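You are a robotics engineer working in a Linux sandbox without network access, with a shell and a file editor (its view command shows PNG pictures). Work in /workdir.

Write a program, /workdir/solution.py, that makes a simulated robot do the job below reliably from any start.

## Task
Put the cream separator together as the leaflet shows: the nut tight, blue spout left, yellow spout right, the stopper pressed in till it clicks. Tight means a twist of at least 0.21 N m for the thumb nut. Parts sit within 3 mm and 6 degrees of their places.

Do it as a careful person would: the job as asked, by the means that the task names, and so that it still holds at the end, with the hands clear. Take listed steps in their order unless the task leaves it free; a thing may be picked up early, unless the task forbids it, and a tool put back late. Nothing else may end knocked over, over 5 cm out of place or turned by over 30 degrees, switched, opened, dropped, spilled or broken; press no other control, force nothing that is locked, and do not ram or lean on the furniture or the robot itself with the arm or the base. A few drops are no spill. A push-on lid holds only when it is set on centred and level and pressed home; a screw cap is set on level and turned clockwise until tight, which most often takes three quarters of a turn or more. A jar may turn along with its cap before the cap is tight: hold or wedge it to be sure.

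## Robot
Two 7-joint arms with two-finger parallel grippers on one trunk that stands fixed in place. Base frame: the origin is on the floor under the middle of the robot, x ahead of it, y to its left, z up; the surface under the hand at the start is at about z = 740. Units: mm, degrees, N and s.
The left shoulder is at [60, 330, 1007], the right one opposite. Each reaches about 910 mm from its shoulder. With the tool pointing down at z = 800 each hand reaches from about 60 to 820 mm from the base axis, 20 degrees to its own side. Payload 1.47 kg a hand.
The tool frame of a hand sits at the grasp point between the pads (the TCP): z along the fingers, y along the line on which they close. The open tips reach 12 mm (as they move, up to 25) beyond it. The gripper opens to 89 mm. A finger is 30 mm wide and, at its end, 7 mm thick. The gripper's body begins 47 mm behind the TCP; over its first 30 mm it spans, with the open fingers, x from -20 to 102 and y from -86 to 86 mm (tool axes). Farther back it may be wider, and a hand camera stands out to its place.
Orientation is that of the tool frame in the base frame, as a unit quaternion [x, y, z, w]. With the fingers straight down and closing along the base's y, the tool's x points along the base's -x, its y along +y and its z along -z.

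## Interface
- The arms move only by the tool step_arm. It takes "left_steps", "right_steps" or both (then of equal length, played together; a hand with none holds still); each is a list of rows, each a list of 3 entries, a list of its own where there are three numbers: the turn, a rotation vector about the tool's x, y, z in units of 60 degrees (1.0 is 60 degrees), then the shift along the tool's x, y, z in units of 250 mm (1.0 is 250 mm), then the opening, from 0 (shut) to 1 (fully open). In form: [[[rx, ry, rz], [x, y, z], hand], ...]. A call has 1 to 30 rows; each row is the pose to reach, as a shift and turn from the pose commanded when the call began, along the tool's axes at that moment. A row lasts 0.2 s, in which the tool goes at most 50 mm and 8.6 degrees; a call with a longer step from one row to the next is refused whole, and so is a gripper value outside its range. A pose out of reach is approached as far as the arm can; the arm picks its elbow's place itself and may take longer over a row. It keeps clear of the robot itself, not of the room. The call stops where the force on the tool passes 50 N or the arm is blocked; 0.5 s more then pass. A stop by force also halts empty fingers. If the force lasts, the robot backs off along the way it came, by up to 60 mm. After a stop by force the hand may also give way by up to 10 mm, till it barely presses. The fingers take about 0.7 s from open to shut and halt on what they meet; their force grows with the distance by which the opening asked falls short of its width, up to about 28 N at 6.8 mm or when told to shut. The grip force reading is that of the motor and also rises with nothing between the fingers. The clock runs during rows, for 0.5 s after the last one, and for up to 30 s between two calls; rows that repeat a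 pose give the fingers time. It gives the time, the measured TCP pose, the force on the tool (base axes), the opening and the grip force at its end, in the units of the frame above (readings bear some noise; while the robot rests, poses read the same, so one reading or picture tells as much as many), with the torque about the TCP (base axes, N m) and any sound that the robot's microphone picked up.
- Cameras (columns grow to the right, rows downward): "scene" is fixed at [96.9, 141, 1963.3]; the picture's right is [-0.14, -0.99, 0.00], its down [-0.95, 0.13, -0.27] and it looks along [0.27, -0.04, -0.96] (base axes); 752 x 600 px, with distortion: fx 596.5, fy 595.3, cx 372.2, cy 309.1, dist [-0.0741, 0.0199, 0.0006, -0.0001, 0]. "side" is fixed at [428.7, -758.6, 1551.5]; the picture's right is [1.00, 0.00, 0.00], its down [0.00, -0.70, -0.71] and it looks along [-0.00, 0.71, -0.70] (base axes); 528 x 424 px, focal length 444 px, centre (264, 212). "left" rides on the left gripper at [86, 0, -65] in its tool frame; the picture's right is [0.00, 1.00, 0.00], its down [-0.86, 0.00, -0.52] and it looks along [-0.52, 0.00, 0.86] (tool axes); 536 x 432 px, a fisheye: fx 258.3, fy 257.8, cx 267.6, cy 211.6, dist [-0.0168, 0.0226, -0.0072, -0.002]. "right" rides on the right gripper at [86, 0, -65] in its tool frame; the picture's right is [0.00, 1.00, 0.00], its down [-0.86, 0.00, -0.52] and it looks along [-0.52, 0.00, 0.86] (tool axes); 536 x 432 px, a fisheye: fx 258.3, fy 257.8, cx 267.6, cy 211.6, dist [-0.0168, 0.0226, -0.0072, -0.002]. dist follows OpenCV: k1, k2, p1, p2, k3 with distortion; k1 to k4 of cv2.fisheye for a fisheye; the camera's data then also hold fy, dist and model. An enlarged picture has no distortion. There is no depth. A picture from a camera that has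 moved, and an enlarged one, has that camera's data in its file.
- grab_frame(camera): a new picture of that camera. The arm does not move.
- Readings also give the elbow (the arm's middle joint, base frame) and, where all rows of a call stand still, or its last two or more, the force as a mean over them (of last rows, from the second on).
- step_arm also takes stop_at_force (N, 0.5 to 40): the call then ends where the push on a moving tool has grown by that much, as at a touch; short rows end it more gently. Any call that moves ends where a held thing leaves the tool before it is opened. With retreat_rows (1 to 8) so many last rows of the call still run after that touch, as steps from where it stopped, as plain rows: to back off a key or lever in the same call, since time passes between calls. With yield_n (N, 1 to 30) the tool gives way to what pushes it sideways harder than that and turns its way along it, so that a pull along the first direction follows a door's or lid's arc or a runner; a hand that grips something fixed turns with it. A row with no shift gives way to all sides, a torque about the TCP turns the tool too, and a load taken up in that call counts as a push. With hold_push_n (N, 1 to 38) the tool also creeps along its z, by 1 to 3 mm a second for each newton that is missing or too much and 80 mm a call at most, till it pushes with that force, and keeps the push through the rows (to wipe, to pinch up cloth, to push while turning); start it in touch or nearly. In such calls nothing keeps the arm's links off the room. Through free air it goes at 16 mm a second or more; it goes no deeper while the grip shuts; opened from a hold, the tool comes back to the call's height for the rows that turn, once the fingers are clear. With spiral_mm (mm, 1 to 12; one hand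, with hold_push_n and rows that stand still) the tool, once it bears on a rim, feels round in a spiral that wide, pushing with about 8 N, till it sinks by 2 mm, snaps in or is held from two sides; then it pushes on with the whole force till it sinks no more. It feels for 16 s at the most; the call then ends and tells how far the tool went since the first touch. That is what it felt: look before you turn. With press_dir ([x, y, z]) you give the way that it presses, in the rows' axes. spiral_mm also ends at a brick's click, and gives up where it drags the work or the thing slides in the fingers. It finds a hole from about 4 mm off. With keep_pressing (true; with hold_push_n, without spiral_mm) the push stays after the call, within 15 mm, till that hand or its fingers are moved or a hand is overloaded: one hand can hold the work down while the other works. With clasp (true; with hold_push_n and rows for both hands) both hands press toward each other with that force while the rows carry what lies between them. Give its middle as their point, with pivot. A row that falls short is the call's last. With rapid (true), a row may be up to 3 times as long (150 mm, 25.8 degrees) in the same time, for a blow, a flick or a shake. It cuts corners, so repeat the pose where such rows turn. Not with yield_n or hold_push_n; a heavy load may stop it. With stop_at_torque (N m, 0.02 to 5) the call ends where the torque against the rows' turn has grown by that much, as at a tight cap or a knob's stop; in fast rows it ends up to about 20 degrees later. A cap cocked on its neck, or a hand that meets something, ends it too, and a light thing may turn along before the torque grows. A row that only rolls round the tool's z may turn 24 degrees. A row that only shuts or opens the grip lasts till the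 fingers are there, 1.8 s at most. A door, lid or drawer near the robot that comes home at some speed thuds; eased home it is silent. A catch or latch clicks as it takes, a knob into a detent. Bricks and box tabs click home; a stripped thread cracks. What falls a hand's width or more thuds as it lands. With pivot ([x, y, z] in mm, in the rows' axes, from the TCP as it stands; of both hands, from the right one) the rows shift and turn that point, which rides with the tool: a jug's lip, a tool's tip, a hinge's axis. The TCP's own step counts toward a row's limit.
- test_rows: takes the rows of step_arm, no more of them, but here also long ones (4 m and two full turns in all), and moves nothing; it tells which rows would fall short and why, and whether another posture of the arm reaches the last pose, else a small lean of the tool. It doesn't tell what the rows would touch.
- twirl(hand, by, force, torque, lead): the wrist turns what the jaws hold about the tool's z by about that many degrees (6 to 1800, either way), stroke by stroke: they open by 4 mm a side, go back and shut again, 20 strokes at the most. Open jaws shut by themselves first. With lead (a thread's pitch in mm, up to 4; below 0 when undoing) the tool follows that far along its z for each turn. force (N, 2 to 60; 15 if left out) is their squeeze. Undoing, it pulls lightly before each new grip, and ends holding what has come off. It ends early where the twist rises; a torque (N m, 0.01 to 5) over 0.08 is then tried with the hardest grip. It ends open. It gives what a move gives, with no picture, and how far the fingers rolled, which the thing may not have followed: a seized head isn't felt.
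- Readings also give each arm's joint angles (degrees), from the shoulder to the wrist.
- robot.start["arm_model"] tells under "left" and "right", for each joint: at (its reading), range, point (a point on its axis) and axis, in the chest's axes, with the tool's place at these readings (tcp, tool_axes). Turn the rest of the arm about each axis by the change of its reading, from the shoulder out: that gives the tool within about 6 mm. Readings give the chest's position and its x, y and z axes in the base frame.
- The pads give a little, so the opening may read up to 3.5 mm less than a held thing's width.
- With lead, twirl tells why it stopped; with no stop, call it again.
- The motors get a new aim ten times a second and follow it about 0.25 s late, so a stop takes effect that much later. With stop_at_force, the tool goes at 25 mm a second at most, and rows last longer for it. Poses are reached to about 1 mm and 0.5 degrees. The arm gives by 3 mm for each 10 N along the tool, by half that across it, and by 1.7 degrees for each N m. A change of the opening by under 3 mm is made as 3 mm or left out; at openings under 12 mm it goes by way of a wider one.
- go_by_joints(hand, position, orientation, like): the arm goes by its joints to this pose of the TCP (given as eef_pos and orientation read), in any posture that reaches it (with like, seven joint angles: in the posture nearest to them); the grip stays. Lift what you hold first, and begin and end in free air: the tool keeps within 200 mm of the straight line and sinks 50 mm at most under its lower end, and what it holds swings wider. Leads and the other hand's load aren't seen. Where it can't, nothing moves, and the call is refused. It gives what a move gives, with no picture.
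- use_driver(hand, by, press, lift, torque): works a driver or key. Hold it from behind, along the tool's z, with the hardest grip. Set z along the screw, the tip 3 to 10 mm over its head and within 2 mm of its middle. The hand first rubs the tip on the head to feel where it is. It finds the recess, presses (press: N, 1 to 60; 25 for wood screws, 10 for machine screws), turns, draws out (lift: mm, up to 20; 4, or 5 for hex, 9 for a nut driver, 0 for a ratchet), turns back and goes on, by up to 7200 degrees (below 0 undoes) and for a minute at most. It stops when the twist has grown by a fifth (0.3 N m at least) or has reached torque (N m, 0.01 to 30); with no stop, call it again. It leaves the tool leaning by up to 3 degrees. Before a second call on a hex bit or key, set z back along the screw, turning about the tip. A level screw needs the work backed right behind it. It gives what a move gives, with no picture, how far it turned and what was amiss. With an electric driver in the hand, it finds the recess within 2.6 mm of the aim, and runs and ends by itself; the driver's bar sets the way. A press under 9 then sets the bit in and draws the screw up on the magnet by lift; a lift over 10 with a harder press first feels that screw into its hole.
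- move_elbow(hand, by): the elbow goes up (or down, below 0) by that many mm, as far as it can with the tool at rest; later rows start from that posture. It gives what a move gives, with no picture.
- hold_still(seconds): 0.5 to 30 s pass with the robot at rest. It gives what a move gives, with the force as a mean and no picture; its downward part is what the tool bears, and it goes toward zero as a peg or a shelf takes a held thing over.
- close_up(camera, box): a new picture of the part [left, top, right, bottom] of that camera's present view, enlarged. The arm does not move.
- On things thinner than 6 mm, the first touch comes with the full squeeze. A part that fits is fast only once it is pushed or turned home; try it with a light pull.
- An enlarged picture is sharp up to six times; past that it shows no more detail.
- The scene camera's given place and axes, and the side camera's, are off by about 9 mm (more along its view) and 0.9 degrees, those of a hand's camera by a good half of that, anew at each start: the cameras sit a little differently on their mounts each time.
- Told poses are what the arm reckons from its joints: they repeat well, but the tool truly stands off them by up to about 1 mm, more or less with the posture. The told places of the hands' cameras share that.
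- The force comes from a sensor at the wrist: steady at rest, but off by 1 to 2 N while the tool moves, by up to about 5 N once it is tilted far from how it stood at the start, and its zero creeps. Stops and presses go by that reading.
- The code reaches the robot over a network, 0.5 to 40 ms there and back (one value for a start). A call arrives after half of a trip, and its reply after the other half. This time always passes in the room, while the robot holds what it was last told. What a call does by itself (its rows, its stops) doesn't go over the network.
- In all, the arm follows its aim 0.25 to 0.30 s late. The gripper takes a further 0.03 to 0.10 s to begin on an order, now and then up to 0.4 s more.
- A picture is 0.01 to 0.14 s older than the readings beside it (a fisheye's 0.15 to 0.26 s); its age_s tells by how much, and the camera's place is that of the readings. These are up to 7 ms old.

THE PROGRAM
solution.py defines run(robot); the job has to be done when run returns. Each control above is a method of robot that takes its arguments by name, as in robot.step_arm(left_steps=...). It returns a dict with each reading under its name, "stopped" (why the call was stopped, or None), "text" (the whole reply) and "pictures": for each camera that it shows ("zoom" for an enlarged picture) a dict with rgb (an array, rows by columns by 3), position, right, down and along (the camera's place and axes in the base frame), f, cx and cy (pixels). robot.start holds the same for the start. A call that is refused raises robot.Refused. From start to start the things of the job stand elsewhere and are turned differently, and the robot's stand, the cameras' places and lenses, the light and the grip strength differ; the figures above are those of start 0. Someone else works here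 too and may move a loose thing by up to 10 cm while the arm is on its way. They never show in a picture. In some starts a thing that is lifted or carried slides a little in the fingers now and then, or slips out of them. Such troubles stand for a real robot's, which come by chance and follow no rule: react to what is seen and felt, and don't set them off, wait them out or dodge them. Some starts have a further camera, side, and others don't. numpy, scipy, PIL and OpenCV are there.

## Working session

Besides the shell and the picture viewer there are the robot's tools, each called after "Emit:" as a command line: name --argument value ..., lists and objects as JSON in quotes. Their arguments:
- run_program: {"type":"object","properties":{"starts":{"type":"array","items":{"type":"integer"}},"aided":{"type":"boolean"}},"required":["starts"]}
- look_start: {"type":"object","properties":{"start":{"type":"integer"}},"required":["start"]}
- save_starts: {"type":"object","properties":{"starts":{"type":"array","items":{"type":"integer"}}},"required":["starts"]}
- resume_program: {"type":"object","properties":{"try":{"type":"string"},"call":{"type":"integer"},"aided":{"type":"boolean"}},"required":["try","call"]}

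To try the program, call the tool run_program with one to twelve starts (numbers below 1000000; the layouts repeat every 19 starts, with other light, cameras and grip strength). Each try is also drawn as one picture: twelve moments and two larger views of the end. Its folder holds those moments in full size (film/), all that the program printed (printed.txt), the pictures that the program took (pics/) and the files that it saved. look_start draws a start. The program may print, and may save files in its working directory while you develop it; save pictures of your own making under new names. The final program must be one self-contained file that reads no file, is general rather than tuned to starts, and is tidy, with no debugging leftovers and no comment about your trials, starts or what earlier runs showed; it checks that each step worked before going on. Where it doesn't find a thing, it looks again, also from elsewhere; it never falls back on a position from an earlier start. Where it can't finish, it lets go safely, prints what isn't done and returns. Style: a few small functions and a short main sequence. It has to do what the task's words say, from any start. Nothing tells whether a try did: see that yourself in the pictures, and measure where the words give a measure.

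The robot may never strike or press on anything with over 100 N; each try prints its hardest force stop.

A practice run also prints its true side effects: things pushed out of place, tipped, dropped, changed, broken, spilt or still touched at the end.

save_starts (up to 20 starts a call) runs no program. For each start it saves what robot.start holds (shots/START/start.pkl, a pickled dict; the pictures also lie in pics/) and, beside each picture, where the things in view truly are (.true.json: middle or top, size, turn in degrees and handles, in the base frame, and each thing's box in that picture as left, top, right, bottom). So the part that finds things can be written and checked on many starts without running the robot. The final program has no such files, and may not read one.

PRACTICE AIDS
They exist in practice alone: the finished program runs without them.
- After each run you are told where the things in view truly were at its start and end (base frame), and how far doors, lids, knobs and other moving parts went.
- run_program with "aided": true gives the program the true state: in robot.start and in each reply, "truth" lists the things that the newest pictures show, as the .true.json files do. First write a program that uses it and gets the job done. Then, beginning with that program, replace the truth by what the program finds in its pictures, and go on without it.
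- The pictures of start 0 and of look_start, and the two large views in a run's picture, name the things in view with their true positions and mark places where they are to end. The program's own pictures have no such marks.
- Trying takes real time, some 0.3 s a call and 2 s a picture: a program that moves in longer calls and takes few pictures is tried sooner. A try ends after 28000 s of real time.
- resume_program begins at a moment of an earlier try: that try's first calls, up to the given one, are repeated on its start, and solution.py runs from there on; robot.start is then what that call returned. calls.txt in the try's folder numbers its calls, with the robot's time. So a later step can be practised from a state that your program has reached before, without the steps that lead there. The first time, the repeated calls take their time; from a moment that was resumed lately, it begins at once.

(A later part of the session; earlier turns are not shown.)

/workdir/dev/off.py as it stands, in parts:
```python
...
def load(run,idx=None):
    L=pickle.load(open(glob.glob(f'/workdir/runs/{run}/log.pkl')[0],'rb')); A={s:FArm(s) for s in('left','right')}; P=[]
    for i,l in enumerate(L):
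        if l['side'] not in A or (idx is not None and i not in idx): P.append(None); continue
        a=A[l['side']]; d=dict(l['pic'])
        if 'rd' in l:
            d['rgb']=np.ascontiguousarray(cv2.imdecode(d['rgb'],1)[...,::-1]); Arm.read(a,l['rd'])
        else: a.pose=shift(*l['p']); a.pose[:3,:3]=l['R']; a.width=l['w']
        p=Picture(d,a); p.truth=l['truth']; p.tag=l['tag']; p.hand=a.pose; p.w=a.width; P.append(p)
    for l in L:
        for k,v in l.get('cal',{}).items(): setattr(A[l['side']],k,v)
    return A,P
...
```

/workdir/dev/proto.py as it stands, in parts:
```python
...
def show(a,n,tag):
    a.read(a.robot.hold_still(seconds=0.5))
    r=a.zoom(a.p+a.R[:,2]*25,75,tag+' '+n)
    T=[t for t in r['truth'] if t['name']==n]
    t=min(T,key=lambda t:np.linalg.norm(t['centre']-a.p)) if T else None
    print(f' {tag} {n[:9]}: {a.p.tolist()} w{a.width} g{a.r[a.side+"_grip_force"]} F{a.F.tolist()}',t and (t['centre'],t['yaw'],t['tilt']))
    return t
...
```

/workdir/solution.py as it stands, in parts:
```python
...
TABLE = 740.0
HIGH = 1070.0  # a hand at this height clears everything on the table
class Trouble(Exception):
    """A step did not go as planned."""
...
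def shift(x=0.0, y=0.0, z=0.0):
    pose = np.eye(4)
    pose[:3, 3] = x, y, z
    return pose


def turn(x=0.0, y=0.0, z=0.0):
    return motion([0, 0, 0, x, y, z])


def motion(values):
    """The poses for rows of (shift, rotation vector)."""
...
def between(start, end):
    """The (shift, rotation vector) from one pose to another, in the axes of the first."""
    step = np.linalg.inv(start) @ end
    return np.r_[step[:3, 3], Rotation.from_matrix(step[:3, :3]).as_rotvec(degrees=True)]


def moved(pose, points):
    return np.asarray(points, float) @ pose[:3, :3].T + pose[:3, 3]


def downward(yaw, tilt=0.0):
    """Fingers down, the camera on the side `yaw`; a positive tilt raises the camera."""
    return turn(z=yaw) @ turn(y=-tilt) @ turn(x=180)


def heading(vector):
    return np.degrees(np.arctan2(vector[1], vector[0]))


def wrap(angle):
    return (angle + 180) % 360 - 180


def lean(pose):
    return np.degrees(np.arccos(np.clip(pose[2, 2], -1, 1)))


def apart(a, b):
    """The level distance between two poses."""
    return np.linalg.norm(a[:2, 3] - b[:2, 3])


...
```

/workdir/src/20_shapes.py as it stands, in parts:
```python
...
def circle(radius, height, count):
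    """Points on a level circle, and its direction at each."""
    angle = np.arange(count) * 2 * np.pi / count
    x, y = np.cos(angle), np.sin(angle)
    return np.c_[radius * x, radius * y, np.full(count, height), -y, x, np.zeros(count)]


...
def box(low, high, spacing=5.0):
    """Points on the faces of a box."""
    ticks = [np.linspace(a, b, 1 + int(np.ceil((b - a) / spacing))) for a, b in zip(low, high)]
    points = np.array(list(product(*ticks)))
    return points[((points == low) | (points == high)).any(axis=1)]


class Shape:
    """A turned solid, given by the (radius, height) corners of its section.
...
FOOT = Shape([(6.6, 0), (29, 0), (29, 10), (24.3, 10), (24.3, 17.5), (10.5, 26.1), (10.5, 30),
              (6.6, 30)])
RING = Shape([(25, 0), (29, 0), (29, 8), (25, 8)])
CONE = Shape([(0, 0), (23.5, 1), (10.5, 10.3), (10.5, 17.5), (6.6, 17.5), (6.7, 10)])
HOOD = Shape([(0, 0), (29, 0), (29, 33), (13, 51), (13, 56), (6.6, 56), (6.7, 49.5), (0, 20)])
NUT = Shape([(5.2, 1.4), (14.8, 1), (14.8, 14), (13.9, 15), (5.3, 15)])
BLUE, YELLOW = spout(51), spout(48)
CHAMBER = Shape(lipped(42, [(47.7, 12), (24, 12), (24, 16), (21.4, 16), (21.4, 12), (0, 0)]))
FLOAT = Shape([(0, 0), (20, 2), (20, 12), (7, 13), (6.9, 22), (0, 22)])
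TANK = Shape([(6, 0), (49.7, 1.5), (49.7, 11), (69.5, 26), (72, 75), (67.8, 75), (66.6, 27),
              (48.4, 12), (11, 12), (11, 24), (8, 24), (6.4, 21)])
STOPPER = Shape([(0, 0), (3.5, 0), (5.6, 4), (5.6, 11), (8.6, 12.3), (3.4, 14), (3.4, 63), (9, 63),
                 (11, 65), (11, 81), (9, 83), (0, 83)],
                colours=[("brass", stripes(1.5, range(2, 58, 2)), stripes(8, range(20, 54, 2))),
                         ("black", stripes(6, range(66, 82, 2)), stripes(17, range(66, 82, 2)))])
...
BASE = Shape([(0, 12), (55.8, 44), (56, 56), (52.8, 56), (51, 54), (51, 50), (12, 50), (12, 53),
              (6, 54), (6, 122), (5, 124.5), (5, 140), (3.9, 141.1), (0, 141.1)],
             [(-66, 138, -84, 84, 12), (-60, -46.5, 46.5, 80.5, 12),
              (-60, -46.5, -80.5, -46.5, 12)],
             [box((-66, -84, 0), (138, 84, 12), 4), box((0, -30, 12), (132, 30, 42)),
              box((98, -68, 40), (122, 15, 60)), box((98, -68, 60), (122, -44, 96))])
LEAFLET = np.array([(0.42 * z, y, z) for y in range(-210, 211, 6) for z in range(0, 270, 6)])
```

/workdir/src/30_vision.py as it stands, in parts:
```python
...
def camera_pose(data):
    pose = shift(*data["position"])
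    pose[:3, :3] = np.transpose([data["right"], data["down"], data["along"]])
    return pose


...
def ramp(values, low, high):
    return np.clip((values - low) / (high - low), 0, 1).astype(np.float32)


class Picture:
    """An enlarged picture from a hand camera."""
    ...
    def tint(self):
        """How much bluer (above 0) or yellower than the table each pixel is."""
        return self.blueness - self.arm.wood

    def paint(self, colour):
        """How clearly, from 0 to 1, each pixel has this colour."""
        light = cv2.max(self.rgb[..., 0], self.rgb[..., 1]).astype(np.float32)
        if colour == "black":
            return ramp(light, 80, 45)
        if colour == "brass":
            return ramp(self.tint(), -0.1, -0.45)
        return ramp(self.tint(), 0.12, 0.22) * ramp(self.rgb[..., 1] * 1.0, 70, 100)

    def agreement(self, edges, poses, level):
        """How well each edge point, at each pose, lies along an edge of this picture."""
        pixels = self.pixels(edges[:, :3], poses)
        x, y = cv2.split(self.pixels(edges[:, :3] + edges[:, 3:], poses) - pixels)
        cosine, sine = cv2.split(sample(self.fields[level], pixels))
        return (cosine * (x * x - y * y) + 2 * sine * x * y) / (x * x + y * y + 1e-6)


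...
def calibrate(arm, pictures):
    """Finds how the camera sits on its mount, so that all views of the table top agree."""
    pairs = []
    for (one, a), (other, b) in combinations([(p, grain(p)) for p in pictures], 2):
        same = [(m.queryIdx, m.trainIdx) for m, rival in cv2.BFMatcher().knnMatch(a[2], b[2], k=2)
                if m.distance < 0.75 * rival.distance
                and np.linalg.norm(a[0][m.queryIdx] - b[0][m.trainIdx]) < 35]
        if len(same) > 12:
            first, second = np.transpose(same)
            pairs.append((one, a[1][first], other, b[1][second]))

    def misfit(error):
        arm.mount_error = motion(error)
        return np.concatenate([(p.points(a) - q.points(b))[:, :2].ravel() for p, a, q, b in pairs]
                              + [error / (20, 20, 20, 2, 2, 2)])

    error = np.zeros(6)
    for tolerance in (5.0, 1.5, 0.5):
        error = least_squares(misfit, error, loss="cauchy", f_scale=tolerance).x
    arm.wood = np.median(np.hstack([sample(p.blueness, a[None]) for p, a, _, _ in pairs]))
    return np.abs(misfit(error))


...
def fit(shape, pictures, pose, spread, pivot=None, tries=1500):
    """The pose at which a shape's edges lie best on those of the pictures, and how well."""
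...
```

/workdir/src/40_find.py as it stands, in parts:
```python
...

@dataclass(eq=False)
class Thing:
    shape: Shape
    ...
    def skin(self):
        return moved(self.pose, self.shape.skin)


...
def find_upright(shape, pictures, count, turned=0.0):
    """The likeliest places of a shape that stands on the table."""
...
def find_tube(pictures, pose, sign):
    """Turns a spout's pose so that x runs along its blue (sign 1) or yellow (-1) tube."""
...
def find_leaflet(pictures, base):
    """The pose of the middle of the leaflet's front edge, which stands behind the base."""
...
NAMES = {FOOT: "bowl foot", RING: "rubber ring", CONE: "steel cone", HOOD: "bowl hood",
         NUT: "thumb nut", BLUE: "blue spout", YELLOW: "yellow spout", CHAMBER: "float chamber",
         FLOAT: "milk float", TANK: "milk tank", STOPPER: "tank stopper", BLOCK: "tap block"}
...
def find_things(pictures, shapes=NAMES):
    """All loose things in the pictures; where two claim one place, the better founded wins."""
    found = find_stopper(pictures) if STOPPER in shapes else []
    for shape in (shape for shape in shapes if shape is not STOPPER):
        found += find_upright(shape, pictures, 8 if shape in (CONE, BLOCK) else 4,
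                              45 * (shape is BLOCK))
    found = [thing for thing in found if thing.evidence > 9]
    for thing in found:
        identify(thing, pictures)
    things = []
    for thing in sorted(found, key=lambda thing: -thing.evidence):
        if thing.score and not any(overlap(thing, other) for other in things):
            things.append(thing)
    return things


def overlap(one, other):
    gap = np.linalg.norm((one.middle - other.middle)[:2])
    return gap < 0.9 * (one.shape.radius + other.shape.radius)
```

```bash
cd /workdir && python - <<'E'
import pickle,numpy as np
from scipy.spatial.transform import Rotation as R
s=pickle.load(open('shots/0/start.pkl','rb'))
for side in('left','right'):
    m=s['arm_model'][side]
    for k in m: print(k,m[k]) if side=='left' or k=='range' else 0
m=s['arm_model']['left']; P=np.array(m['point']); A=np.array(m['axis'])
for q in(20,60,100,140,150,160,170,180,190):
    w=P[3]+R.from_rotvec(A[3]*(q-m['at'][3]),degrees=True).apply(P[5]-P[3]); print(q,np.linalg.norm(w-P[1]).round(),end='; ')
E
```

```text
at [49.12, -35.01, -25.7, 116.37, -14.53, 95.67, -153.91]
range [[-175.0, 175.0], [-116.0, 118.0], [-175.0, 175.0], [-3.0, 181.0], [-175.0, 175.0], [-95.0, 178.0], [-175.0, 175.0]]
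point [[60.0, 330.0, 0.0], [60.0, 330.0, 0.0], [-50.0, 457.1, 240.0], [-7.4, 442.7, 267.1], [300.4, 313.2, 375.8], [300.4, 313.2, 375.8], [368.7, 279.8, 278.8]]
axis [[0.0, 0.0, -1.0], [0.7561, 0.6544, 0.0], [0.3754, -0.4338, -0.8191], [0.4489, 0.8583, -0.2488], [-0.8933, 0.4384, -0.0993], [0.4405, 0.8978, 0.0009], [-0.0008, -0.0006, 1.0]]
slides [False, False, False, False, False, False, False]
tcp [368.8, 279.9, 129.0]
tool_axes [[-1.0, 0.0007, -0.0008], [0.0007, 1.0, 0.0006], [0.0008, 0.0006, -1.0]]
range [[-175.0, 175.0], [-116.0, 118.0], [-175.0, 175.0], [-3.0, 181.0], [-175.0, 175.0], [-95.0, 178.0], [-175.0, 175.0]]
20 649.0; 60 615.0; 100 509.0; 140 342.0; 150 293.0; 160 242.0; 170 191.0; 180 139.0; 190 90.0; 
```

```bash
cd /workdir && python - <<'E'
s=open('src/20_shapes.py').read()
s=s.replace("RING = Shape([(25, 0), (29, 0), (29, 8), (25, 8)])",'''RING = Shape([(25, 0), (29, 0), (29, 8), (25, 8)],
             colours=[("red", circle(27, 8, 40)[:, :3], circle(15, 4, 20)[:, :3])])''')
open('src/20_shapes.py','w').write(s)
s=open('src/30_vision.py').read()
a=s.index("        light = cv2.max"); b=s.index("    def agreement")
s=s[:a]+'''        red, green, _ = cv2.split(self.rgb.astype(np.float32))
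        if colour == "black":
            return ramp(np.maximum(red, green), 80, 45)
        if colour == "red":
            return ramp(red / (green + 8), 1.5, 2.0)
        if colour == "brass":
            return ramp(self.tint(), -0.1, -0.45)
        return ramp(self.tint(), 0.12, 0.22) * ramp(green, 70, 100)

'''+s[b:]
s+='''def refit(shape, pictures, pose, usual, utmost, pivot):
    """Like fit, but goes beyond the usual spread only where that is clearly better."""
    near = fit(shape, pictures, pose, usual, pivot)
    far = fit(shape, pictures, pose, utmost, pivot, 8000)
    far = fit(shape, pictures, far[0], np.multiply(utmost, 0.3), pivot, 3000)
    return far if far[1] > 1.12 * near[1] else near


'''
s=s.replace("    arm.wood = np.median(","    arm.mount_error = motion(error)\n    arm.wood = np.median(").replace("    return np.abs(misfit(error))\n","")
open('src/30_vision.py','w').write(s)
E
cat > src/50_arm.py <<'E'
# -------------------------------------------------------------------- arms

def finger_length(width):
    """How far the finger tips reach beyond the TCP at this opening."""
    return np.sqrt(55.0 ** 2 - (width / 2 - 8.9) ** 2) - 30.0


def raised(pose, height):
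    """The pose, lifted to a height unless it is above that already."""
    return shift(z=max(0.0, height - pose[2, 3])) @ pose


class Arm:
    def __init__(self, robot, side):
        self.robot, self.side = robot, side
        self.sign = 1 if side == "left" else -1
        self.shoulder = np.array([60.0, 330.0 * self.sign, 1007.0])
        self.home = shift(400, self.shoulder[1], HIGH) @ downward(0)
        self.heard_snap = False
        self.read(robot.hold_still(seconds=0.5))
        self.opening = self.width
        self.lens = robot.grab_frame(camera=side)["pictures"][side]
        self.mount = np.linalg.inv(self.pose) @ camera_pose(self.lens)
        self.mount_error = np.eye(4)
        self.wood = None  # the blueness of the table in this hand's camera
        self.base = None  # the separator's base as this arm measures it
        self.taken_at = None  # where the hand gripped what it holds

    def read(self, reply):
        self.pose = shift(*reply[self.side + "_eef_pos"])
        self.pose[:3, :3] = Rotation.from_quat(reply[self.side + "_orientation"]).as_matrix()
        self.width = reply[self.side + "_width"]
        self.joints = reply[self.side + "_joint angles"]
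        self.heard_snap |= "snap" in str(reply.get("heard"))
        if "left the tool" in str(reply["stopped"]):
            self.taken_at = None
            raise Trouble("it slipped out of the fingers")
        return reply["stopped"]

    def twist(self, pose):
        """About how far the last joint is from its middle at this pose."""
        return wrap(heading(pose[:3, 1]) + 90 - heading(pose[:3, 3] - self.shoulder))

    def strain(self, pose):
        """A cost that grows as the arm is stretched, folded or twisted toward its limits."""
        shoulder = moved(np.linalg.inv(pose), self.shoulder)
        span = np.hypot(np.hypot(*shoulder[:2]) - 76, shoulder[2] + 247)
        return (np.interp(span, (130, 190, 260, 600, 635, 650), (60, 8, 0, 0, 4, 100))
                + np.interp(abs(self.twist(pose)), (0, 110, 150, 175), (0, 1, 6, 100)))

    def path(self, start, goal, stride=40.0, swing=7.5):
        """Poses on a straight line to the goal, turning the way that the wrist allows."""
        wrist = self.sign * self.joints[6] if start is self.pose else 0.0
        ends, twists = (start, goal), (wrist + wrap(self.twist(start) - wrist), self.twist(goal))
        yaws = [t + heading(p[:3, 3] - self.shoulder) for t, p in zip(twists, ends)]
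        leans = [turn(z=-y) @ shift(*-p[:3, 3]) @ p for y, p in zip(yaws, ends)]
        way, tip, spin = goal[:3, 3] - start[:3, 3], between(*leans)[3:], yaws[1] - yaws[0]
        count = 1 + int(max(np.linalg.norm(way) / stride, (np.linalg.norm(tip) + abs(spin)) / swing))
        return [shift(*start[:3, 3] + s * way) @ turn(z=yaws[0] + s * spin) @ leans[0]
                @ turn(*s * tip) for s in np.arange(1, count + 1) / count]

    def rows(self, poses):
        steps = [between(self.pose, pose) for pose in poses]
        return {self.side + "_steps": [[(s[3:] / 60).tolist(), (s[:3] / 250).tolist(),
                                        min(1.0, self.opening / 89)] for s in steps]}

    def play(self, poses, **options):
        return self.read(self.robot.step_arm(**self.rows(poses), **options))

    def reaches(self, *stations):
        """Whether the arm can go through all these poses in turn."""
        poses = [pose for start, goal in zip((self.pose, *stations), stations)
                 for pose in self.path(start, goal, 300, 60)]
        try:
            return "fall short" not in self.robot.test_rows(**self.rows(poses))["text"]
        except self.robot.Refused:
            return False

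    def move(self, goal, stride=40.0):
        """Goes through free air to a pose."""
        for _ in range(6):
            stopped = self.play(self.path(self.pose, goal, stride)[:22])
            if np.abs(between(self.pose, goal)).max() < 2:
                return
            if stopped:
                raise Trouble(stopped)
        raise Trouble(f"the {self.side} arm fell short of a pose")

    def rise(self, height):
        if self.pose[2, 3] < height - 3:
            self.move(raised(self.pose, height), 20)

    def travel(self, goal, height):
        """Goes up to a height, across, and down to the goal."""
        self.rise(height)
        self.move(raised(goal, height))
        if goal[2, 3] < height:
            self.move(goal, 25)

    def feel(self, goal, force):
        """Goes slowly to a pose until something resists; gives the distance left."""
        self.play(self.path(self.pose, goal, 10), stop_at_force=force)
        return np.linalg.norm(goal[:3, 3] - self.pose[:3, 3])

    def push(self, force, rows, **options):
        """Presses straight down for so many rows."""
        self.play([self.pose] * rows, hold_push_n=force, press_dir=(-self.pose[2, :3]).tolist(),
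                  **options)

    def jaws(self, opening):
        self.opening = opening
        if opening:
            self.taken_at = None
        self.play([self.pose])

    def seize(self, width):
        """Shuts the fingers on a thing of about this width."""
        self.jaws(0)
        if not max(1, width - 4) < self.width < width + 3:
            raise Trouble(f"the fingers shut to {self.width} mm and not to {width} mm")
        self.taken_at = self.pose

    def over(self, x, y, height, twist=0.0):
        """The pose that puts the camera over a point, with a free view straight down."""
        hand = downward(heading((x, y, 0) - self.shoulder) + twist, 16)
        return shift(*(x, y) - (hand @ self.mount)[:2, 3], height) @ hand

    def snap(self, point, radius):
        """An enlarged picture of the surroundings of a point."""
        self.read(self.robot.hold_still(seconds=0.5))
        ray = moved(np.linalg.inv(self.pose @ self.mount @ self.mount_error), point)
        aside, size = np.hypot(*ray[:2]) + 1e-6, np.array(self.lens["rgb"].shape[1::-1])
        middle = ray[:2] / aside * np.arctan2(aside, ray[2]) * self.lens["f"]
        half = int(np.clip(self.lens["f"] * np.arctan(radius / np.linalg.norm(ray)), 45, 200))
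        u, v = np.clip(middle + (self.lens["cx"], self.lens["cy"]), half, size - 1 - half)
        frame = [int(u) - half, int(v) - half, int(u) + half, int(v) + half]
        return Picture(self.robot.close_up(camera=self.side, box=frame)["pictures"]["zoom"], self)


E
cat > src/60_bench.py <<'E'
# --------------------------------------------------------------- the bench

class Bench:
    """Both arms, and what they have seen of the table."""

    def __init__(self, robot):
        self.arms = Arm(robot, "left"), Arm(robot, "right")
        self.base = self.leaflet = None
        self.loose, self.built = [], []

    @property
    def top(self):
        """The height of the separator as it stands now."""
        return max([TABLE + BASE.height] + [thing.skin[:, 2].max() for thing in self.built])

    @property
    def clear(self):
        """The height at which an empty hand passes over the separator."""
        return self.top + 65

    def other(self, arm):
        return self.arms[arm is self.arms[0]]

    def nearest(self, *poses):
        return min(self.arms, key=lambda arm: max(apart(shift(*arm.shoulder), p) for p in poses))

    def park(self, arm):
        if np.abs(between(arm.pose, arm.home)).max() > 10:
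            arm.travel(arm.home, self.clear)

    def use(self, arm):
        """Gets the other arm out of this one's way."""
        self.park(self.other(arm))
        return arm

    def view(self, arm, x, y, height, twist=0.0):
        """A picture from above a point, or from as near to that as the arm gets with ease."""
        outward = (np.array([x, y]) - arm.shoulder[:2]) / apart(shift(x, y), shift(*arm.shoulder))
        poses = {d: arm.over(*(x, y) + d * outward, height, twist) for d in range(-300, 201, 20)}
        self.use(arm).opening = 89
        arm.travel(poses[min(poses, key=lambda d: arm.strain(poses[d]) + abs(d) / 20)], self.clear)
        return arm.snap((x, y, TABLE), 0.54 * (height + 87 - TABLE))

    def overview(self, arm):
        """Pictures of this arm's side of the table."""
        return [self.view(arm, *moved(self.base, (x, y * arm.sign, 0))[:2], HIGH, twist * arm.sign)
                for x, y, twist in ((-80, 160, -70), (160, 160, 10), (160, 400, 0), (-80, 400, 70))]

    def find_base(self):
        for arm, x, y in product(self.arms, (480, 620, 340), (30, 250)):
            found = find_upright(BASE, [self.view(arm, x, y * arm.sign, HIGH, -50 * arm.sign)], 5, 30)
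            if any(thing.score > 0.4 for thing in found):
                return max(found, key=lambda thing: thing.score).pose
        raise Trouble("the separator's base is nowhere to be seen")

    def survey(self):
        """Finds the base, calibrates both cameras on the table's grain and maps the table."""
        self.base, everything = self.find_base(), []
        for arm in self.arms:
            arm.home[1, 3] = arm.sign * max(330, arm.sign * self.base[1, 3] + 370)
        for arm in self.arms:
            wide = self.overview(arm)
            close = [self.view(arm, *self.base[:2, 3] + (0, 0.5 * twist), self.clear - 15, twist)
                     for twist in (100 * arm.sign, 0, -100 * arm.sign)]
            calibrate(arm, wide + close)
            arm.base, score = fit(BASE, close, self.base, (20, 20, 0, 0, 0, 3), tries=4000)
            if score < 0.4:
                raise Trouble(f"the {arm.side} camera's views of the base do not agree")
            everything += wide
        self.base = self.arms[0].base
        self.leaflet = find_leaflet(everything, self.base)
        self.note(everything)

    def on_free_table(self, thing):
        x, y, _ = moved(np.linalg.inv(self.leaflet), thing.middle)
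        return not (x > 0 and abs(y) < 215) and apart(thing.pose, self.base) > 60

    def note(self, pictures, wanted=None):
        """Brings the map up to date with these pictures; gives the things that they show."""
        used = [thing.shape for thing in self.built]
        shapes = [shape for shape in NAMES if used.count(shape) < (4 if shape is CONE else 1)]
        seen = list(filter(self.on_free_table, find_things(pictures, shapes)))
        self.loose = seen + [old for old in self.loose if not any(overlap(old, new) for new in seen)]
        return [thing for thing in seen if thing.name == wanted]

    def search_views(self, name):
        """Pictures of where a thing was last seen, then of the surroundings, then of everything."""
        known = [thing for thing in self.loose if thing.name == name]
        if known:
            last = max(known, key=lambda thing: thing.evidence)
            self.loose.remove(last)
            arm = self.nearest(last.pose, self.base)
            for dx, dy, twist in ((0, 0, 0), (60, -80, -50), (-60, 80, 50)):
                yield [self.view(arm, *last.middle[:2] + (dx, dy), self.clear + 15, twist)]
        for arm in self.arms:
            yield self.overview(arm)

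    def locate(self, name):
        for pictures in self.search_views(name):
            for thing in self.note(pictures, name):
                return thing, pictures
        raise Trouble("it is nowhere to be seen")

    def obstacles(self, but):
        clouds = [thing.skin for thing in self.loose + self.built if thing is not but]
        tube = [but.skin[np.hypot(*but.shape.skin[:, :2].T) > but.shape.radius + 0.5]]
        return cKDTree(np.vstack(clouds + tube + [moved(self.base, BASE.skin),
                                                  moved(self.leaflet, LEAFLET)]))


E
cat > src/70_plan.py <<'E'
# ---------------------------------------------------------- choosing grips

@dataclass
class Grip:
    """How a part is held."""
    width: float  # of the part between the fingers
    height: float  # of the finger tips over the part's underside
    slack: float  # how much lower a tilted finger's corner may reach
    wall: float = 0.0  # the radius of the wall that is pinched, or 0 to grip across the axis
    tilts: tuple = (0, 8, -8, 15, -15, 22, -22)

    def hand(self, yaw, tilt, side=1):
        """The hand's pose in the part's frame."""
        height = self.height + max(0.0, 15 * abs(np.sin(np.radians(tilt))) - self.slack)
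        ahead = 15 * np.cos(np.radians(tilt)) if tilt > 25 else 0.0  # pinch with one corner
        return (turn(z=yaw) @ shift(ahead, side * self.wall, height) @ downward(0, tilt)
                @ shift(z=-finger_length(self.width)))


GRIPS = {FOOT: Grip(48.6, 12, 1), RING: Grip(4.5, 1.8, 0, 26.5, (35,)), CONE: Grip(21, 11.5, 6),
         HOOD: Grip(58, 14, 9), NUT: Grip(30, 3, 1), FLOAT: Grip(14, 13.7, 0.5),
         BLUE: Grip(9, 34, 9, 50), YELLOW: Grip(9, 31, 9, 50), CHAMBER: Grip(9, 25, 9, 50),
         TANK: Grip(4.5, 58, 9, 69), STOPPER: Grip(22, 65, 9)}
SHAFT_WIDTH = 7.0
PLAY = 14.0  # how much wider than a part the fingers open


def crowding(obstacles, opening):
    """A function that gives a cost for how near the hand comes to anything at a pose."""
    half, tip = opening / 2, finger_length(max(0, opening - PLAY))
    finger = np.vstack([box((-15, half, tip - 17), (15, half + 7, tip), 4),
                        box((-15, half, -15), (15, half + 11, tip - 17), 6),
                        box((-18, half, -47), (18, half + 22, -15), 9)])
    body = np.vstack([box((-22, -70, -80), (22, 70, -47), 12),
                      box((22, -20, -90), (104, 20, -47), 12),
                      *[circle(50, z, 20)[:, :3] for z in range(-320, -79, 16)]])
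    points = np.vstack([finger, finger * (1, -1, 1), body])
    margin = np.r_[np.zeros(2 * len(finger)), np.full(len(body), 8)]

    def cost(pose):
        hand = moved(pose, points)
        gap = (obstacles.query(hand, distance_upper_bound=30)[0] - margin).min()
        gap = min(gap, hand[margin > 0, 2].min() - TABLE - 8)
        outboard = np.abs(hand[:, 1]).max() - max(abs(pose[1, 3]) + 75, 480)
        return np.interp(gap, (1, 3.5, 6, 10, 20), (100, 30, 8, 2, 0)) + max(0, outboard) / 4

    return cost


def first_reachable(bench, options, stations):
    """The cheapest of the (cost, arm, ...) options whose stations the arm can go through."""
    for cost, arm, *choice in sorted(options, key=lambda option: option[0])[:60]:
        if cost < 100 and bench.use(arm).reaches(*stations(*choice)):
            return (arm, *choice)
    raise Trouble("no hand can get at it")


def choose_grip(bench, thing, seat):
    """An arm, its pose in the part's frame, and how the part is turned on its seat."""
    grip, options = GRIPS[thing.shape], []
    crowded = crowding(bench.obstacles(thing), grip.width + PLAY)
    yaws = np.arange(0, 360, 15)
    lifts = [raised(pose, bench.top + 20) for pose in (thing.pose, seat)]
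    for tilt, side in product(grip.tilts, (1, -1) if grip.wall else (1,)):
        hands = [grip.hand(yaw, tilt, side) for yaw in yaws]
        cramped = [np.array([crowded(pose @ hand) for hand in hands])
                   for pose in (thing.pose, shift(z=15) @ seat)]
        for arm in bench.arms:
            take, put = (np.array([max(arm.strain(low @ hand), arm.strain(high @ hand))
                                   for hand in hands]) for low, high in zip((thing.pose, seat), lifts))
            take += cramped[0] + abs(tilt) / 4 + 2 * (arm is not bench.nearest(thing.pose, seat))
            put += (cramped[1] - cramped[1].min()) / 4
            for k, hand in enumerate(hands):
                m = k if thing.shape in (BLUE, YELLOW) else put.argmin()
                options.append((take[k] + put[m], arm, hand, turn(z=yaws[m] - yaws[k])))
    return first_reachable(bench, options, lambda hand, spin: [
        pose @ hand for pose in (lifts[0], thing.pose, lifts[0], lifts[1] @ spin, seat @ spin)])


def choose_shaft_grip(bench, thing):
    """An arm and its pose in the frame of the lying stopper."""
    crowded, options = crowding(bench.obstacles(thing), SHAFT_WIDTH + PLAY), []
    to_tip = heading(-thing.pose[:3, 2])
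    for arm, along, about, tilt in product(bench.arms, (34, 40, 46), (0, 180), GRIPS[STOPPER].tilts):
        x, y, z = moved(thing.pose, (0, 0, along))
        z = max(z - 6, TABLE + 2 + 15 * abs(np.sin(np.radians(tilt))))
        hand = shift(x, y, z) @ downward(to_tip + about, tilt) @ shift(z=-finger_length(SHAFT_WIDTH))
        cost = crowded(hand) + max(arm.strain(hand), arm.strain(raised(hand, bench.clear)))
        options.append((cost + abs(tilt) / 4 + about / 30 + along / 6, arm, hand))
    arm, hand = first_reachable(bench, options, lambda hand: [raised(hand, bench.clear), hand])
    return arm, np.linalg.inv(thing.pose) @ hand


E
cat > src/80_job.py <<'E'
# ----------------------------------------------------------------- the job

@dataclass
class Step:
    name: str
    shape: Shape
    seat: float  # the height of the part's underside over the table, once it is home
    yaw: float = 0.0
    short: float = 0.0  # how far over its seat the hand leaves it

    def place(self, base):
        return base @ shift(z=self.seat) @ turn(z=self.yaw)


STEPS = [Step("bowl foot", FOOT, 54, short=8), Step("rubber ring", RING, 64, short=13),
         Step("steel cone", CONE, 75.3), Step("steel cone", CONE, 84),
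         Step("steel cone", CONE, 92.7), Step("brass cone", CONE, 101.4),
         Step("bowl hood", HOOD, 72), Step("thumb nut", NUT, 128, short=8),
         Step("blue spout", BLUE, 50, yaw=90), Step("yellow spout", YELLOW, 95, yaw=-90),
         Step("float chamber", CHAMBER, 137), Step("milk float", FLOAT, 149),
         Step("milk tank", TANK, 173), Step("tank stopper", STOPPER, 186.5)]


def portrait(arm, shape, pose):
    """A close picture of a thing that is expected at this pose."""
    return arm.snap(moved(pose, (0, 0, shape.height / 2)), max(shape.radius, shape.height / 2) + 35)


def pick(bench, arm, thing, hand, width, earlier):
    """Takes a last look at a thing from just above, and grips it."""
    shape, arm.opening = thing.shape, width + PLAY
    arm.travel(raised(shift(z=45) @ thing.pose @ hand, TABLE + 100), bench.clear)
    picture = portrait(arm, shape, thing.pose)
    middle = shift(*thing.middle) @ turn(z=heading(thing.pose[:3, 2]))
    lying = lean(thing.pose) > 45
    seen = Thing(shape, *fit(shape, [picture], thing.pose, (8, 8, 0, 0, 0, 8 * lying), middle))
    dbg('hover', seen, thing.pose)  # DEV
    if seen.evidence < SURE:
        raise Trouble("it is no longer where it was")
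    thing.pose = seen.pose
    if lying:
        thing.pose, _ = refit(shape, [picture, *earlier], seen.pose, (2, 2, 0, 0, 0, 2),
                              (5, 5, 6, 0, 10, 3), middle)
        dbg('hover2', thing, seen.pose)  # DEV
    if arm.feel(thing.pose @ hand, 4) > 2.5:
        raise Trouble("the fingers met something on their way down")
    dbg('down', between(thing.pose @ hand, arm.pose))  # DEV
    hand = np.linalg.inv(thing.pose) @ arm.pose
    arm.seize(width)
    return hand


def look_in_hand(arm, shape, hand):
    """The hand's pose in the frame of the part that it holds, which may have slid or sagged."""
    pose, tips = arm.pose @ np.linalg.inv(hand), arm.pose @ shift(z=18)
    sag = 9 if GRIPS[shape].wall else 3
    seen = Thing(shape, *refit(shape, [portrait(arm, shape, pose)], pose, (3, 3, 0.7, 0, 0, 0),
                               (9, 3, 8, sag, 18, 0), tips))
    dbg('held', seen, pose, tips, w=arm.width)  # DEV
    if seen.evidence < SURE - 3:
        raise Trouble("it is not seen in the fingers")
    return np.linalg.inv(seen.pose) @ arm.pose


def lower(bench, arm, step, place, hand):
    """Brings the held part level over its place and lets it down until it bears."""
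    above = raised(place, bench.top + 20)
    arm.travel(above @ hand, (above @ hand)[2, 3])
    for _ in range(3):
        for _ in range(3):
            hand = look_in_hand(arm, step.shape, hand)
            steady = np.abs(between(arm.pose, above @ hand)).max() < 3
            arm.move(shift(z=-12 * steady) @ above @ hand, 15)
            if steady:
                break
        goal = raised(shift(z=step.short - 1) @ place @ hand, TABLE + BASE.height - 44)
        left = arm.feel(goal, 5)
        dbg('lower', arm.pose[:3, 3] - goal[:3, 3])  # DEV
        if left > 3.5 and step.shape is not RING:
            arm.push(8, 3, spiral_mm=3)
            left = arm.feel(goal, 7)
            dbg('spiral', arm.pose[:3, 3] - goal[:3, 3])  # DEV
        if left < 3.5 + 2 * (step.shape is RING):
            return
        arm.move(above @ hand, 15)
    raise Trouble("it does not go down onto its seat")


def let_go(bench, arm):
    arm.jaws(min(89, max(13, arm.width + 9)))
    arm.rise(max(bench.clear, arm.pose[2, 3] + 50))


def upright_hand(bench, x, y, z):
    """The arm that best reaches a point of the base's frame from straight above, and its pose."""
    arm = bench.nearest(bench.base)
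    point = moved(arm.base, (x, y, z))
    return arm, shift(*point) @ downward(heading(point - arm.shoulder))


def tighten(bench, arm):
    """Screws down the nut that stands on the spindle's thread."""
    if lean(arm.pose) < 178 or apart(arm.pose, arm.base) > 1.5:
        let_go(bench, arm)
        arm, hand = upright_hand(bench, 0, 0, 137 + GRIPS[NUT].hand(0, 0)[2, 3])
        bench.use(arm).opening = GRIPS[NUT].width + PLAY
        arm.travel(shift(z=30) @ hand, bench.clear)
        arm.feel(hand, 4)
    arm.taken_at = None
    for _ in range(7):
        stopped = arm.read(arm.robot.twirl(hand=arm.side, by=1800, force=15, torque=0.3, lead=1.5))
        dbg('twirl', arm.pose[:3, 3] - arm.base[:3, 3], stopped)  # DEV
        arm.opening = arm.width
        if "torque asked" in str(stopped):
            return arm
    raise Trouble("the nut does not get tight")


def inspect(arm, step):
    """The part as it lies on the separator, and whether that is its place."""
    place, shape = step.place(arm.base), step.shape
    tubed = shape in (BLUE, YELLOW)
    picture = arm.snap(moved(place, (25, 0, 30)), 120) if tubed else portrait(arm, shape, place)
    seen = Thing(shape, *refit(shape, [picture], place, (3, 3, 1, 0, 0, 0), (5, 5, 9, 12, 12, 0),
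                               shift(*place[:3, 3])), step.name)
    if tubed:
        seen.pose, _ = find_tube([picture], seen.pose, 1 if shape is BLUE else -1)
    dbg('inspect', seen, place)  # DEV
    _, _, high, _, _, turned = between(place, seen.pose)
    seated = apart(seen.pose, place) < 2.5 and high < 2.5 and lean(seen.pose) < 3 and abs(turned) < 4.5
    return seen, seated


def hand_over(bench, giver, hand):
    """Passes the stopper to the other hand, which takes its knob from behind."""
    taker, base = bench.other(giver), bench.base
    x, y = base[0, 3] - 60, base[1, 3] - 300 * np.sign(base[1, 3] - 10 * giver.sign)
    seat = raised(STEPS[-1].place(taker.base), bench.top + 20)
    azimuth = heading(seat[:3, 3] - taker.shoulder)
    tilt = min((0, 15), key=lambda t: taker.strain(seat @ GRIPS[STOPPER].hand(azimuth, t)) + t / 3)
    offered = shift(x, y, TABLE + 170) @ turn(z=90 * giver.sign) @ turn(y=-45) @ shift(z=-34)
    hand = turn(z=180 - heading(hand[:3, 2])) @ hand
    knob = GRIPS[STOPPER].hand(180 * (hand[2, 0] > 0), tilt)  # keeps the two cameras apart
    giver.travel(offered @ hand, bench.clear + 25)
    hand = look_in_hand(giver, STOPPER, hand)
    giver.move(offered @ hand)
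    grasp = shift(*(taker.base - giver.base)[:3, 3]) @ offered @ knob
    taker.opening = 50
    taker.travel(grasp @ shift(z=-45), bench.clear + 25)
    if taker.feel(grasp, 5) > 4:
        raise Trouble("the other hand met something on its way to the knob")
    taker.seize(GRIPS[STOPPER].width)
    giver.jaws(35)
    giver.move(giver.pose @ shift(z=-70), 15)
    bench.park(giver)
    return taker, turn(z=azimuth - 180 * (hand[2, 0] > 0)) @ look_in_hand(taker, STOPPER, knob)


def press_home(bench, arm, place):
    """Presses the stopper's knob with the shut fingers until it clicks."""
    arm.jaws(0)
    hand = shift(*moved(place, (0, 0, STOPPER.height + finger_length(0))))
    hand = hand @ downward(heading(arm.pose[:3, 0]))
    arm.move(shift(z=12) @ hand, 15)
    arm.feel(shift(z=-4) @ hand, 5)
    for force in (15, 26, 38):
        if not arm.heard_snap:
            arm.push(force, 10)
            dbg('press', force, arm.pose[:3, 3] - hand[:3, 3], arm.heard_snap)  # DEV
    if not arm.heard_snap:
        raise Trouble("the stopper does not click")


def fit_part(bench, step, thing, pictures):
    """Fetches a part and puts it on; gives the arm that ends over it."""
    if lean(thing.pose) > 45:
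        arm, hand = choose_shaft_grip(bench, thing)
        dbg('plan', arm, thing.pose @ hand)  # DEV
        arm, hand = hand_over(bench, arm, pick(bench, arm, thing, hand, SHAFT_WIDTH, pictures))
        spin = np.eye(4)
    else:
        arm, hand, spin = choose_grip(bench, thing, step.place(bench.base))
        dbg('plan', arm, thing.pose @ hand, step.place(bench.base) @ spin @ hand)  # DEV
        hand = pick(bench, arm, thing, hand, GRIPS[step.shape].width, pictures)
    place = step.place(arm.base) @ spin
    if step.shape is STOPPER:
        place[:2, 3] += (bench.built[-1].pose - bench.base)[:2, 3]
    arm.heard_snap = False
    lower(bench, arm, step, place, hand)
    if step.shape is NUT:
        arm = tighten(bench, arm)
    let_go(bench, arm)
    if step.shape is STOPPER:
        press_home(bench, arm, place)
        arm.opening = 60
        arm.rise(arm.pose[2, 3] + 50)
    return arm


def recover(bench):
    """Sets down what the hands hold, and lifts them clear."""
    for arm in sorted(bench.arms, key=lambda arm: arm.taken_at is not None):
        try:
            if arm.taken_at is not None and arm.width > 1:
                bench.use(arm).travel(shift(z=25) @ arm.taken_at, bench.clear + 50)
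                arm.feel(arm.taken_at, 4)
        except Trouble:
            pass
        arm.jaws(min(89, arm.width + 10))
        arm.rise(bench.clear)


def do_step(bench, step):
    """Puts one part in its place, trying again where that goes wrong."""
    for _ in range(5):
        try:
            arm = fit_part(bench, step, *bench.locate(step.name))
            seen, seated = inspect(arm, step)
            if seen.evidence > SURE - 4:
                dbg('SEATED' if seated else 'NOT SEATED')  # DEV
                seen.pose = bench.base @ np.linalg.inv(arm.base) @ seen.pose
                bench.built.append(seen)
                return
        except Trouble as trouble:
            print(f"{step.name}: {trouble}")
            recover(bench)
    raise Trouble(f"the {step.name} could not be put on")


def run(robot):
    bench = Bench(robot)
    try:
        bench.survey()
        dbg('survey', bench)  # DEV
        for step in STEPS:
            dbg('step', step, bench)  # DEV
            do_step(bench, step)
        print("The separator is put together.")
    except (Trouble, robot.Refused) as trouble:
        print(f"Stopped: {trouble}.")
        print("Not done:", ", ".join(step.name for step in STEPS[len(bench.built):]))
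        recover(bench)
    for arm in bench.arms:
        bench.park(arm)
E
python - <<'E'
s=open('/workdir/src/40_find.py').read()
s=s.replace("thing.evidence > 9]","thing.evidence > SURE]").replace("@dataclass(eq=False)\nclass Thing","SURE = 12.0  # the evidence from which a thing counts as seen\n\n\n@dataclass(eq=False)\nclass Thing")
open('/workdir/src/40_find.py','w').write(s)
s=open('/workdir/src/80_job.py').read()
s=s.replace("            arm = fit_part(bench, step, *bench.locate(step.name))\n","            thing, pictures = bench.locate(step.name)\n            arm = fit_part(bench, step, thing, pictures)\n").replace("                bench.built.append(seen)\n","                bench.loose.remove(thing)\n                bench.built.append(seen)\n")
open('/workdir/src/80_job.py','w').write(s)
E
cat > src/hook.py <<'E'

# ---- dev hook
import pickle as _pk, time as _time, sys as _sys, traceback as _tb, builtins as _b
_LOG=[]; _OUT=[]; _SUM=[]; _S={}
def _f(a,n=1): return '['+' '.join(f'{x:.{n}f}' for x in np.ravel(a))+']'
def print(*a):
    s=' '.join(map(str,a)); _OUT.append('!! '+s+f' (call {SPY.n}, pic {len(_LOG)-1})'); _SUM.append(s[:70])
def _true(th):
    n=NAMES[th.shape].split()[-1] if th.shape is CONE else NAMES[th.shape]
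    c=moved(th.pose,(32.2*(th.shape in(BLUE,YELLOW)),0,th.shape.height/2))
    T=[t for t in SPY.truth or [] if n in t['name']]
    if not T: return ''
    t=min(T,key=lambda t:np.linalg.norm(t['centre']-c)); return f" err{_f(c-t['centre'])} lean{lean(th.pose):.0f}/{t['tilt']}"
def dbg(tag,*a,**k):
    if tag=='step': _S['b']=a[1]; s=f'== {a[0].name} call {SPY.n} t {SPY.last["time_s"]:.0f} cpu {_time.process_time():.0f}'
    elif tag=='survey':
        b=a[0]; _S['b']=b; s='survey '+' '.join(_f(x.base[:2,3])+f'{heading(x.base[:3,0]):.1f}' for x in b.arms)+f' leaf{_f(b.leaflet[:2,3],0)} '+' '.join(f'{t.name[:2]}{t.name[-3:]}{t.evidence:.0f}' for t in b.loose)
    elif tag=='plan': s=f' plan {a[0].side} '+' '.join(f'tw{a[0].twist(p):.0f} tilt{np.degrees(np.arcsin(p[2,0])):.0f} {_f(p[:3,3],0)}' for p in a[1:])
    elif a and isinstance(a[0],Thing):
        piv=a[2] if len(a)>2 else shift(*a[1][:3,3]); d=between(piv,a[0].pose@np.linalg.inv(a[1])@piv)
        s=f' {tag} p{len(_LOG)-1} ev{a[0].evidence:.0f} d{_f(d)}'+_true(a[0])
        _LOG[-1].setdefault('fits',[]).append((NAMES[a[0].shape],a[0].pose,a[1])); _LOG[-1]['tag']=tag+' '+NAMES[a[0].shape]
    else: s=f' {tag} '+' '.join(_f(x) if isinstance(x,np.ndarray) else str(x)[:60] for x in a)
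    _OUT.append(s+''.join(f' {x}{y}' for x,y in k.items()))
class _Spy:
    def __init__(s,r): s._r=r; s.start=r.start; s.Refused=r.Refused; s.last=r.start; s.n=0; s.truth=None; s.elbow=0; s.low=2000
    def __getattr__(s,k):
        f=getattr(s._r,k)
        def g(**kw):
            s.n+=1
            r=f(**kw)
            if 'left_eef_pos' in r: s.last=r; s.elbow=max(s.elbow*(s.n>12),r['left_elbow'][1]); s.low=min(s.low,r['left_elbow'][2],r['right_elbow'][2])
            if k=='test_rows' and 'short' in r['text']: _OUT.append('  test: '+r['text'][:150])
            if r.get('heard') or (r['stopped'] and 'as was asked' not in r['stopped'] and k!='twirl'): _OUT.append(f'  call {s.n}: {r.get("heard")} {str(r["stopped"])[:110]}')
            if k=='close_up':
                p=dict(r['pictures']['zoom']); p['rgb']=cv2.imencode('.png',p['rgb'][...,::-1])[1]
                arm=_sys._getframe(1).f_locals['self']; s.truth=r.get('truth')
                _LOG.append(dict(tag=_sys._getframe(2).f_code.co_name,call=s.n,side=kw['camera'],pic=p,truth=r.get('truth'),cal=dict(mount_error=arm.mount_error,wood=arm.wood,base=arm.base),mount=arm.mount,rd={a:b for a,b in s.last.items() if a.startswith(kw['camera'])}))
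            return r
        return g
_run=run
def run(robot):
    global SPY
    SPY=_Spy(robot); t=_time.time()
    try: _run(SPY)
    except Exception: _OUT.append(_tb.format_exc()); _SUM.append('CRASH '+_tb.format_exc()[-300:])
    finally:
        _pk.dump(_LOG,open('log.pkl','wb')); open('dbg.txt','w').write('\n'.join(_OUT)+'\n')
        b=_S.get('b'); _b.print(' | '.join(_SUM),'| base',b and _f(b.base[:2,3],0),'elbow',round(SPY.elbow),round(SPY.low),'real',round(_time.time()-t))
E
cat > src/mk.sh <<'E'
#!/bin/bash
cd /workdir
if [ "$1" = final ]; then cat src/[0-9]*.py | grep -v '# DEV$' > solution.py; else cat src/[0-9]*.py $1 src/hook.py > solution.py; fi
python -c "import solution" && rm -rf __pycache__ && wc -l solution.py
E
chmod +x src/mk.sh; sed -i "s/        a=A\[l\['side'\]\]; d=dict(l\['pic'\])/        a=A[l['side']]; d=dict(l['pic']); a.mount=l.get('mount',a.mount); a.heard_snap=False; l.get('rd',{}).update(stopped=None)/; s/p.w=a.width; P.append/p.w=a.width; p.fits=l.get('fits',[]); P.append/" dev/off.py; src/mk.sh; grep -h "heard" runs/010*/printed.txt | head -2 | cut -c1-300
```

```text
1152 solution.py
20 ['heard: snap', 'stops so far: 1, the hardest at 50 N'] [-4.3, -3.4, 19.9]
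```

Emit:
run_program --starts '[19,21,30]' --aided true

```text
start 19: the program ran to its end; ended at 930 s after 458 calls; force stops 0; side effects: none; picture: runs/015_start19/film.png
truly, at the start (base frame, mm): bowl foot middle [315.0, 180.0, 755.0], turned -111.0 degrees; rubber ring middle [369.0, 333.0, 744.0], turned 68.0 degrees; steel cone middle [432.0, 590.0, 749.0], turned -4.0 degrees; steel cone middle [719.0, 162.0, 749.0], turned -12.0 degrees; steel cone middle [404.0, 440.0, 749.0], turned 84.0 degrees; brass cone middle [468.0, 362.0, 749.0], turned 35.0 degrees; bowl hood middle [256.0, 294.0, 768.0], turned 64.0 degrees; blue spout middle [334.0, -36.0, 765.0], turned 105.0 degrees; yellow spout middle [488.0, -131.0, 764.0], turned -90.0 degrees; float chamber middle [405.0, -345.0, 761.0], turned 105.0 degrees; milk float middle [272.0, 439.0, 751.0], turned 55.0 degrees; milk tank middle [651.0, -259.0, 777.0], turned 70.0 degrees; thumb nut middle [420.0, 211.0, 747.0], turned 137.0 degrees; tank stopper middle [684.0, 109.0, 750.0], turned -57.0 degrees; tap block middle [570.0, 360.0, 751.0], turned -90.0 degrees
truly, at the end (base frame, mm): bowl foot middle [430.0, 100.0, 809.0], turned -82.0 degrees; rubber ring middle [429.0, 99.0, 808.0], turned -30.0 degrees; steel cone middle [430.0, 100.0, 833.0], turned -64.0 degrees; steel cone middle [430.0, 100.0, 842.0], turned 32.0 degrees; steel cone middle [430.0, 100.0, 824.0], turned 38.0 degrees; brass cone middle [430.0, 100.0, 851.0], turned 4.0 degrees; bowl hood middle [430.0, 100.0, 840.0], turned 32.0 degrees; blue spout middle [430.0, 132.0, 816.0], turned 90.0 degrees; yellow spout middle [429.0, 67.0, 859.0], turned -91.0 degrees; float chamber middle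 [429.0, 100.0, 898.0], turned 164.0 degrees; milk float middle [430.0, 100.0, 900.0], turned 25.0 degrees; milk tank middle [430.0, 100.0, 951.0], turned 114.0 degrees; thumb nut middle [430.0, 100.0, 876.0], turned 84.0 degrees; tank stopper middle [686.0, 41.0, 750.0], turned 171.0 degrees; tap block middle [570.0, 360.0, 751.0], turned -90.0 degrees
tank stopper: it is not seen in the fingers | tank stopper: it is not seen in the fingers | tank stopper: it is no longer where it was | tank stopper: it is not seen in the fingers | tank stopper: it is not seen in the fingers | Stopped: the tank stopper could not be put on. | Not done: tank stopper | base [430 100] elbow 490 1076 real 1042

start 21: the program ran to its end; ended at 911 s after 466 calls; force stops 0; side effects: none; picture: runs/015_start21/film.png
truly, at the start (base frame, mm): bowl foot middle [323.0, -156.0, 755.0], turned 61.0 degrees; rubber ring middle [363.0, -44.0, 744.0], turned -146.0 degrees; steel cone middle [353.0, 120.0, 749.0], turned -47.0 degrees; steel cone middle [379.0, 252.0, 749.0], turned 75.0 degrees; steel cone middle [469.0, 18.0, 749.0], turned -43.0 degrees; brass cone middle [510.0, 125.0, 749.0], turned -126.0 degrees; bowl hood middle [343.0, 350.0, 768.0], turned -161.0 degrees; blue spout middle [333.0, -322.0, 765.0], turned -91.0 degrees; yellow spout middle [675.0, -225.0, 764.0], turned -86.0 degrees; float chamber middle [385.0, -502.0, 761.0], turned -69.0 degrees; milk float middle [657.0, 48.0, 751.0], turned 136.0 degrees; milk tank middle [622.0, -566.0, 777.0], turned 163.0 degrees; thumb nut middle [541.0, 17.0, 747.0], turned -43.0 degrees; tank stopper middle [741.0, -15.0, 750.0], turned -83.0 degrees
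truly, at the end (base frame, mm): bowl foot middle [480.0, -100.0, 809.0], turned 76.0 degrees; rubber ring middle [480.0, -100.0, 808.0], turned -111.0 degrees; steel cone middle [480.0, -100.0, 833.0], turned -74.0 degrees; steel cone middle [480.0, -100.0, 824.0], turned 46.0 degrees; steel cone middle [480.0, -100.0, 842.0], turned -102.0 degrees; brass cone middle [480.0, -100.0, 851.0], turned -160.0 degrees; bowl hood middle [481.0, -100.0, 840.0], turned 150.0 degrees; blue spout middle [479.0, -70.0, 816.0], turned 90.0 degrees; yellow spout middle [480.0, -136.0, 859.0], turned -89.0 degrees; float chamber middle [479.0, -105.0, 898.0], turned -21.0 degrees; milk float middle [453.0, -115.0, 903.0], turned 119.0 degrees; milk tank middle [477.0, -107.0, 952.0], turned -157.0 degrees; thumb nut middle [480.0, -100.0, 875.0], turned -130.0 degrees; tank stopper middle [497.0, -94.0, 929.0], turned -167.0 degrees; tap block middle [620.0, 160.0, 751.0], turned -90.0 degrees
brass cone: the fingers shut to 0.0 mm and not to 21 mm | tank stopper: the fingers met something on their way down | tank stopper: the stopper does not click | tank stopper: it is no longer where it was | tank stopper: it is no longer where it was | tank stopper: no hand can get at it | Stopped: the tank stopper could not be put on. | Not done: tank stopper | base [480 -100] elbow 382 1148 real 1134

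start 30: the program ran to its end; ended at 761 s after 388 calls; force stops 0; side effects: none; picture: runs/015_start30/film.png
truly, at the start (base frame, mm): bowl foot middle [477.0, 21.0, 755.0], turned -137.0 degrees; rubber ring middle [491.0, 174.0, 744.0], turned -80.0 degrees; steel cone middle [433.0, 338.0, 749.0], turned 23.0 degrees; steel cone middle [488.0, -128.0, 749.0], turned -109.0 degrees; steel cone middle [763.0, 143.0, 749.0], turned 40.0 degrees; brass cone middle [795.0, -109.0, 749.0], turned 21.0 degrees; bowl hood middle [575.0, 304.0, 768.0], turned 6.0 degrees; blue spout middle [492.0, -303.0, 765.0], turned -113.0 degrees; yellow spout middle [680.0, -375.0, 764.0], turned -1.0 degrees; float chamber middle [478.0, -500.0, 761.0], turned 1.0 degrees; milk float middle [735.0, 379.0, 751.0], turned 86.0 degrees; milk tank middle [665.0, -549.0, 777.0], turned -98.0 degrees; thumb nut middle [653.0, 223.0, 747.0], turned -77.0 degrees; tank stopper middle [627.0, 110.0, 792.0], turned -123.0 degrees; tap block middle [627.0, 110.0, 751.0], turned -123.0 degrees
truly, at the end (base frame, mm): bowl foot middle [580.0, -50.0, 809.0], turned -105.0 degrees; rubber ring middle [581.0, -51.0, 808.0], turned -88.0 degrees; steel cone middle [580.0, -50.0, 824.0], turned -8.0 degrees; steel cone middle [580.0, -50.0, 842.0], turned -82.0 degrees; steel cone middle [580.0, -50.0, 833.0], turned 38.0 degrees; brass cone middle [580.0, -50.0, 851.0], turned 16.0 degrees; bowl hood middle [580.0, -50.0, 840.0], turned -29.0 degrees; blue spout middle [580.0, -18.0, 816.0], turned 89.0 degrees; yellow spout middle [579.0, -81.0, 859.0], turned -91.0 degrees; float chamber middle [580.0, -50.0, 898.0], turned 47.0 degrees; milk float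 middle [580.0, -50.0, 900.0], turned 57.0 degrees; milk tank middle [580.0, -50.0, 951.0], turned -82.0 degrees; thumb nut middle [580.0, -50.0, 876.0], turned 21.0 degrees; tank stopper middle [580.0, -50.0, 968.0], turned -126.0 degrees; tap block middle [626.0, 110.0, 751.0], turned -123.0 degrees
The separator is put together. | base [580 -50] elbow 446 1108 real 934
```

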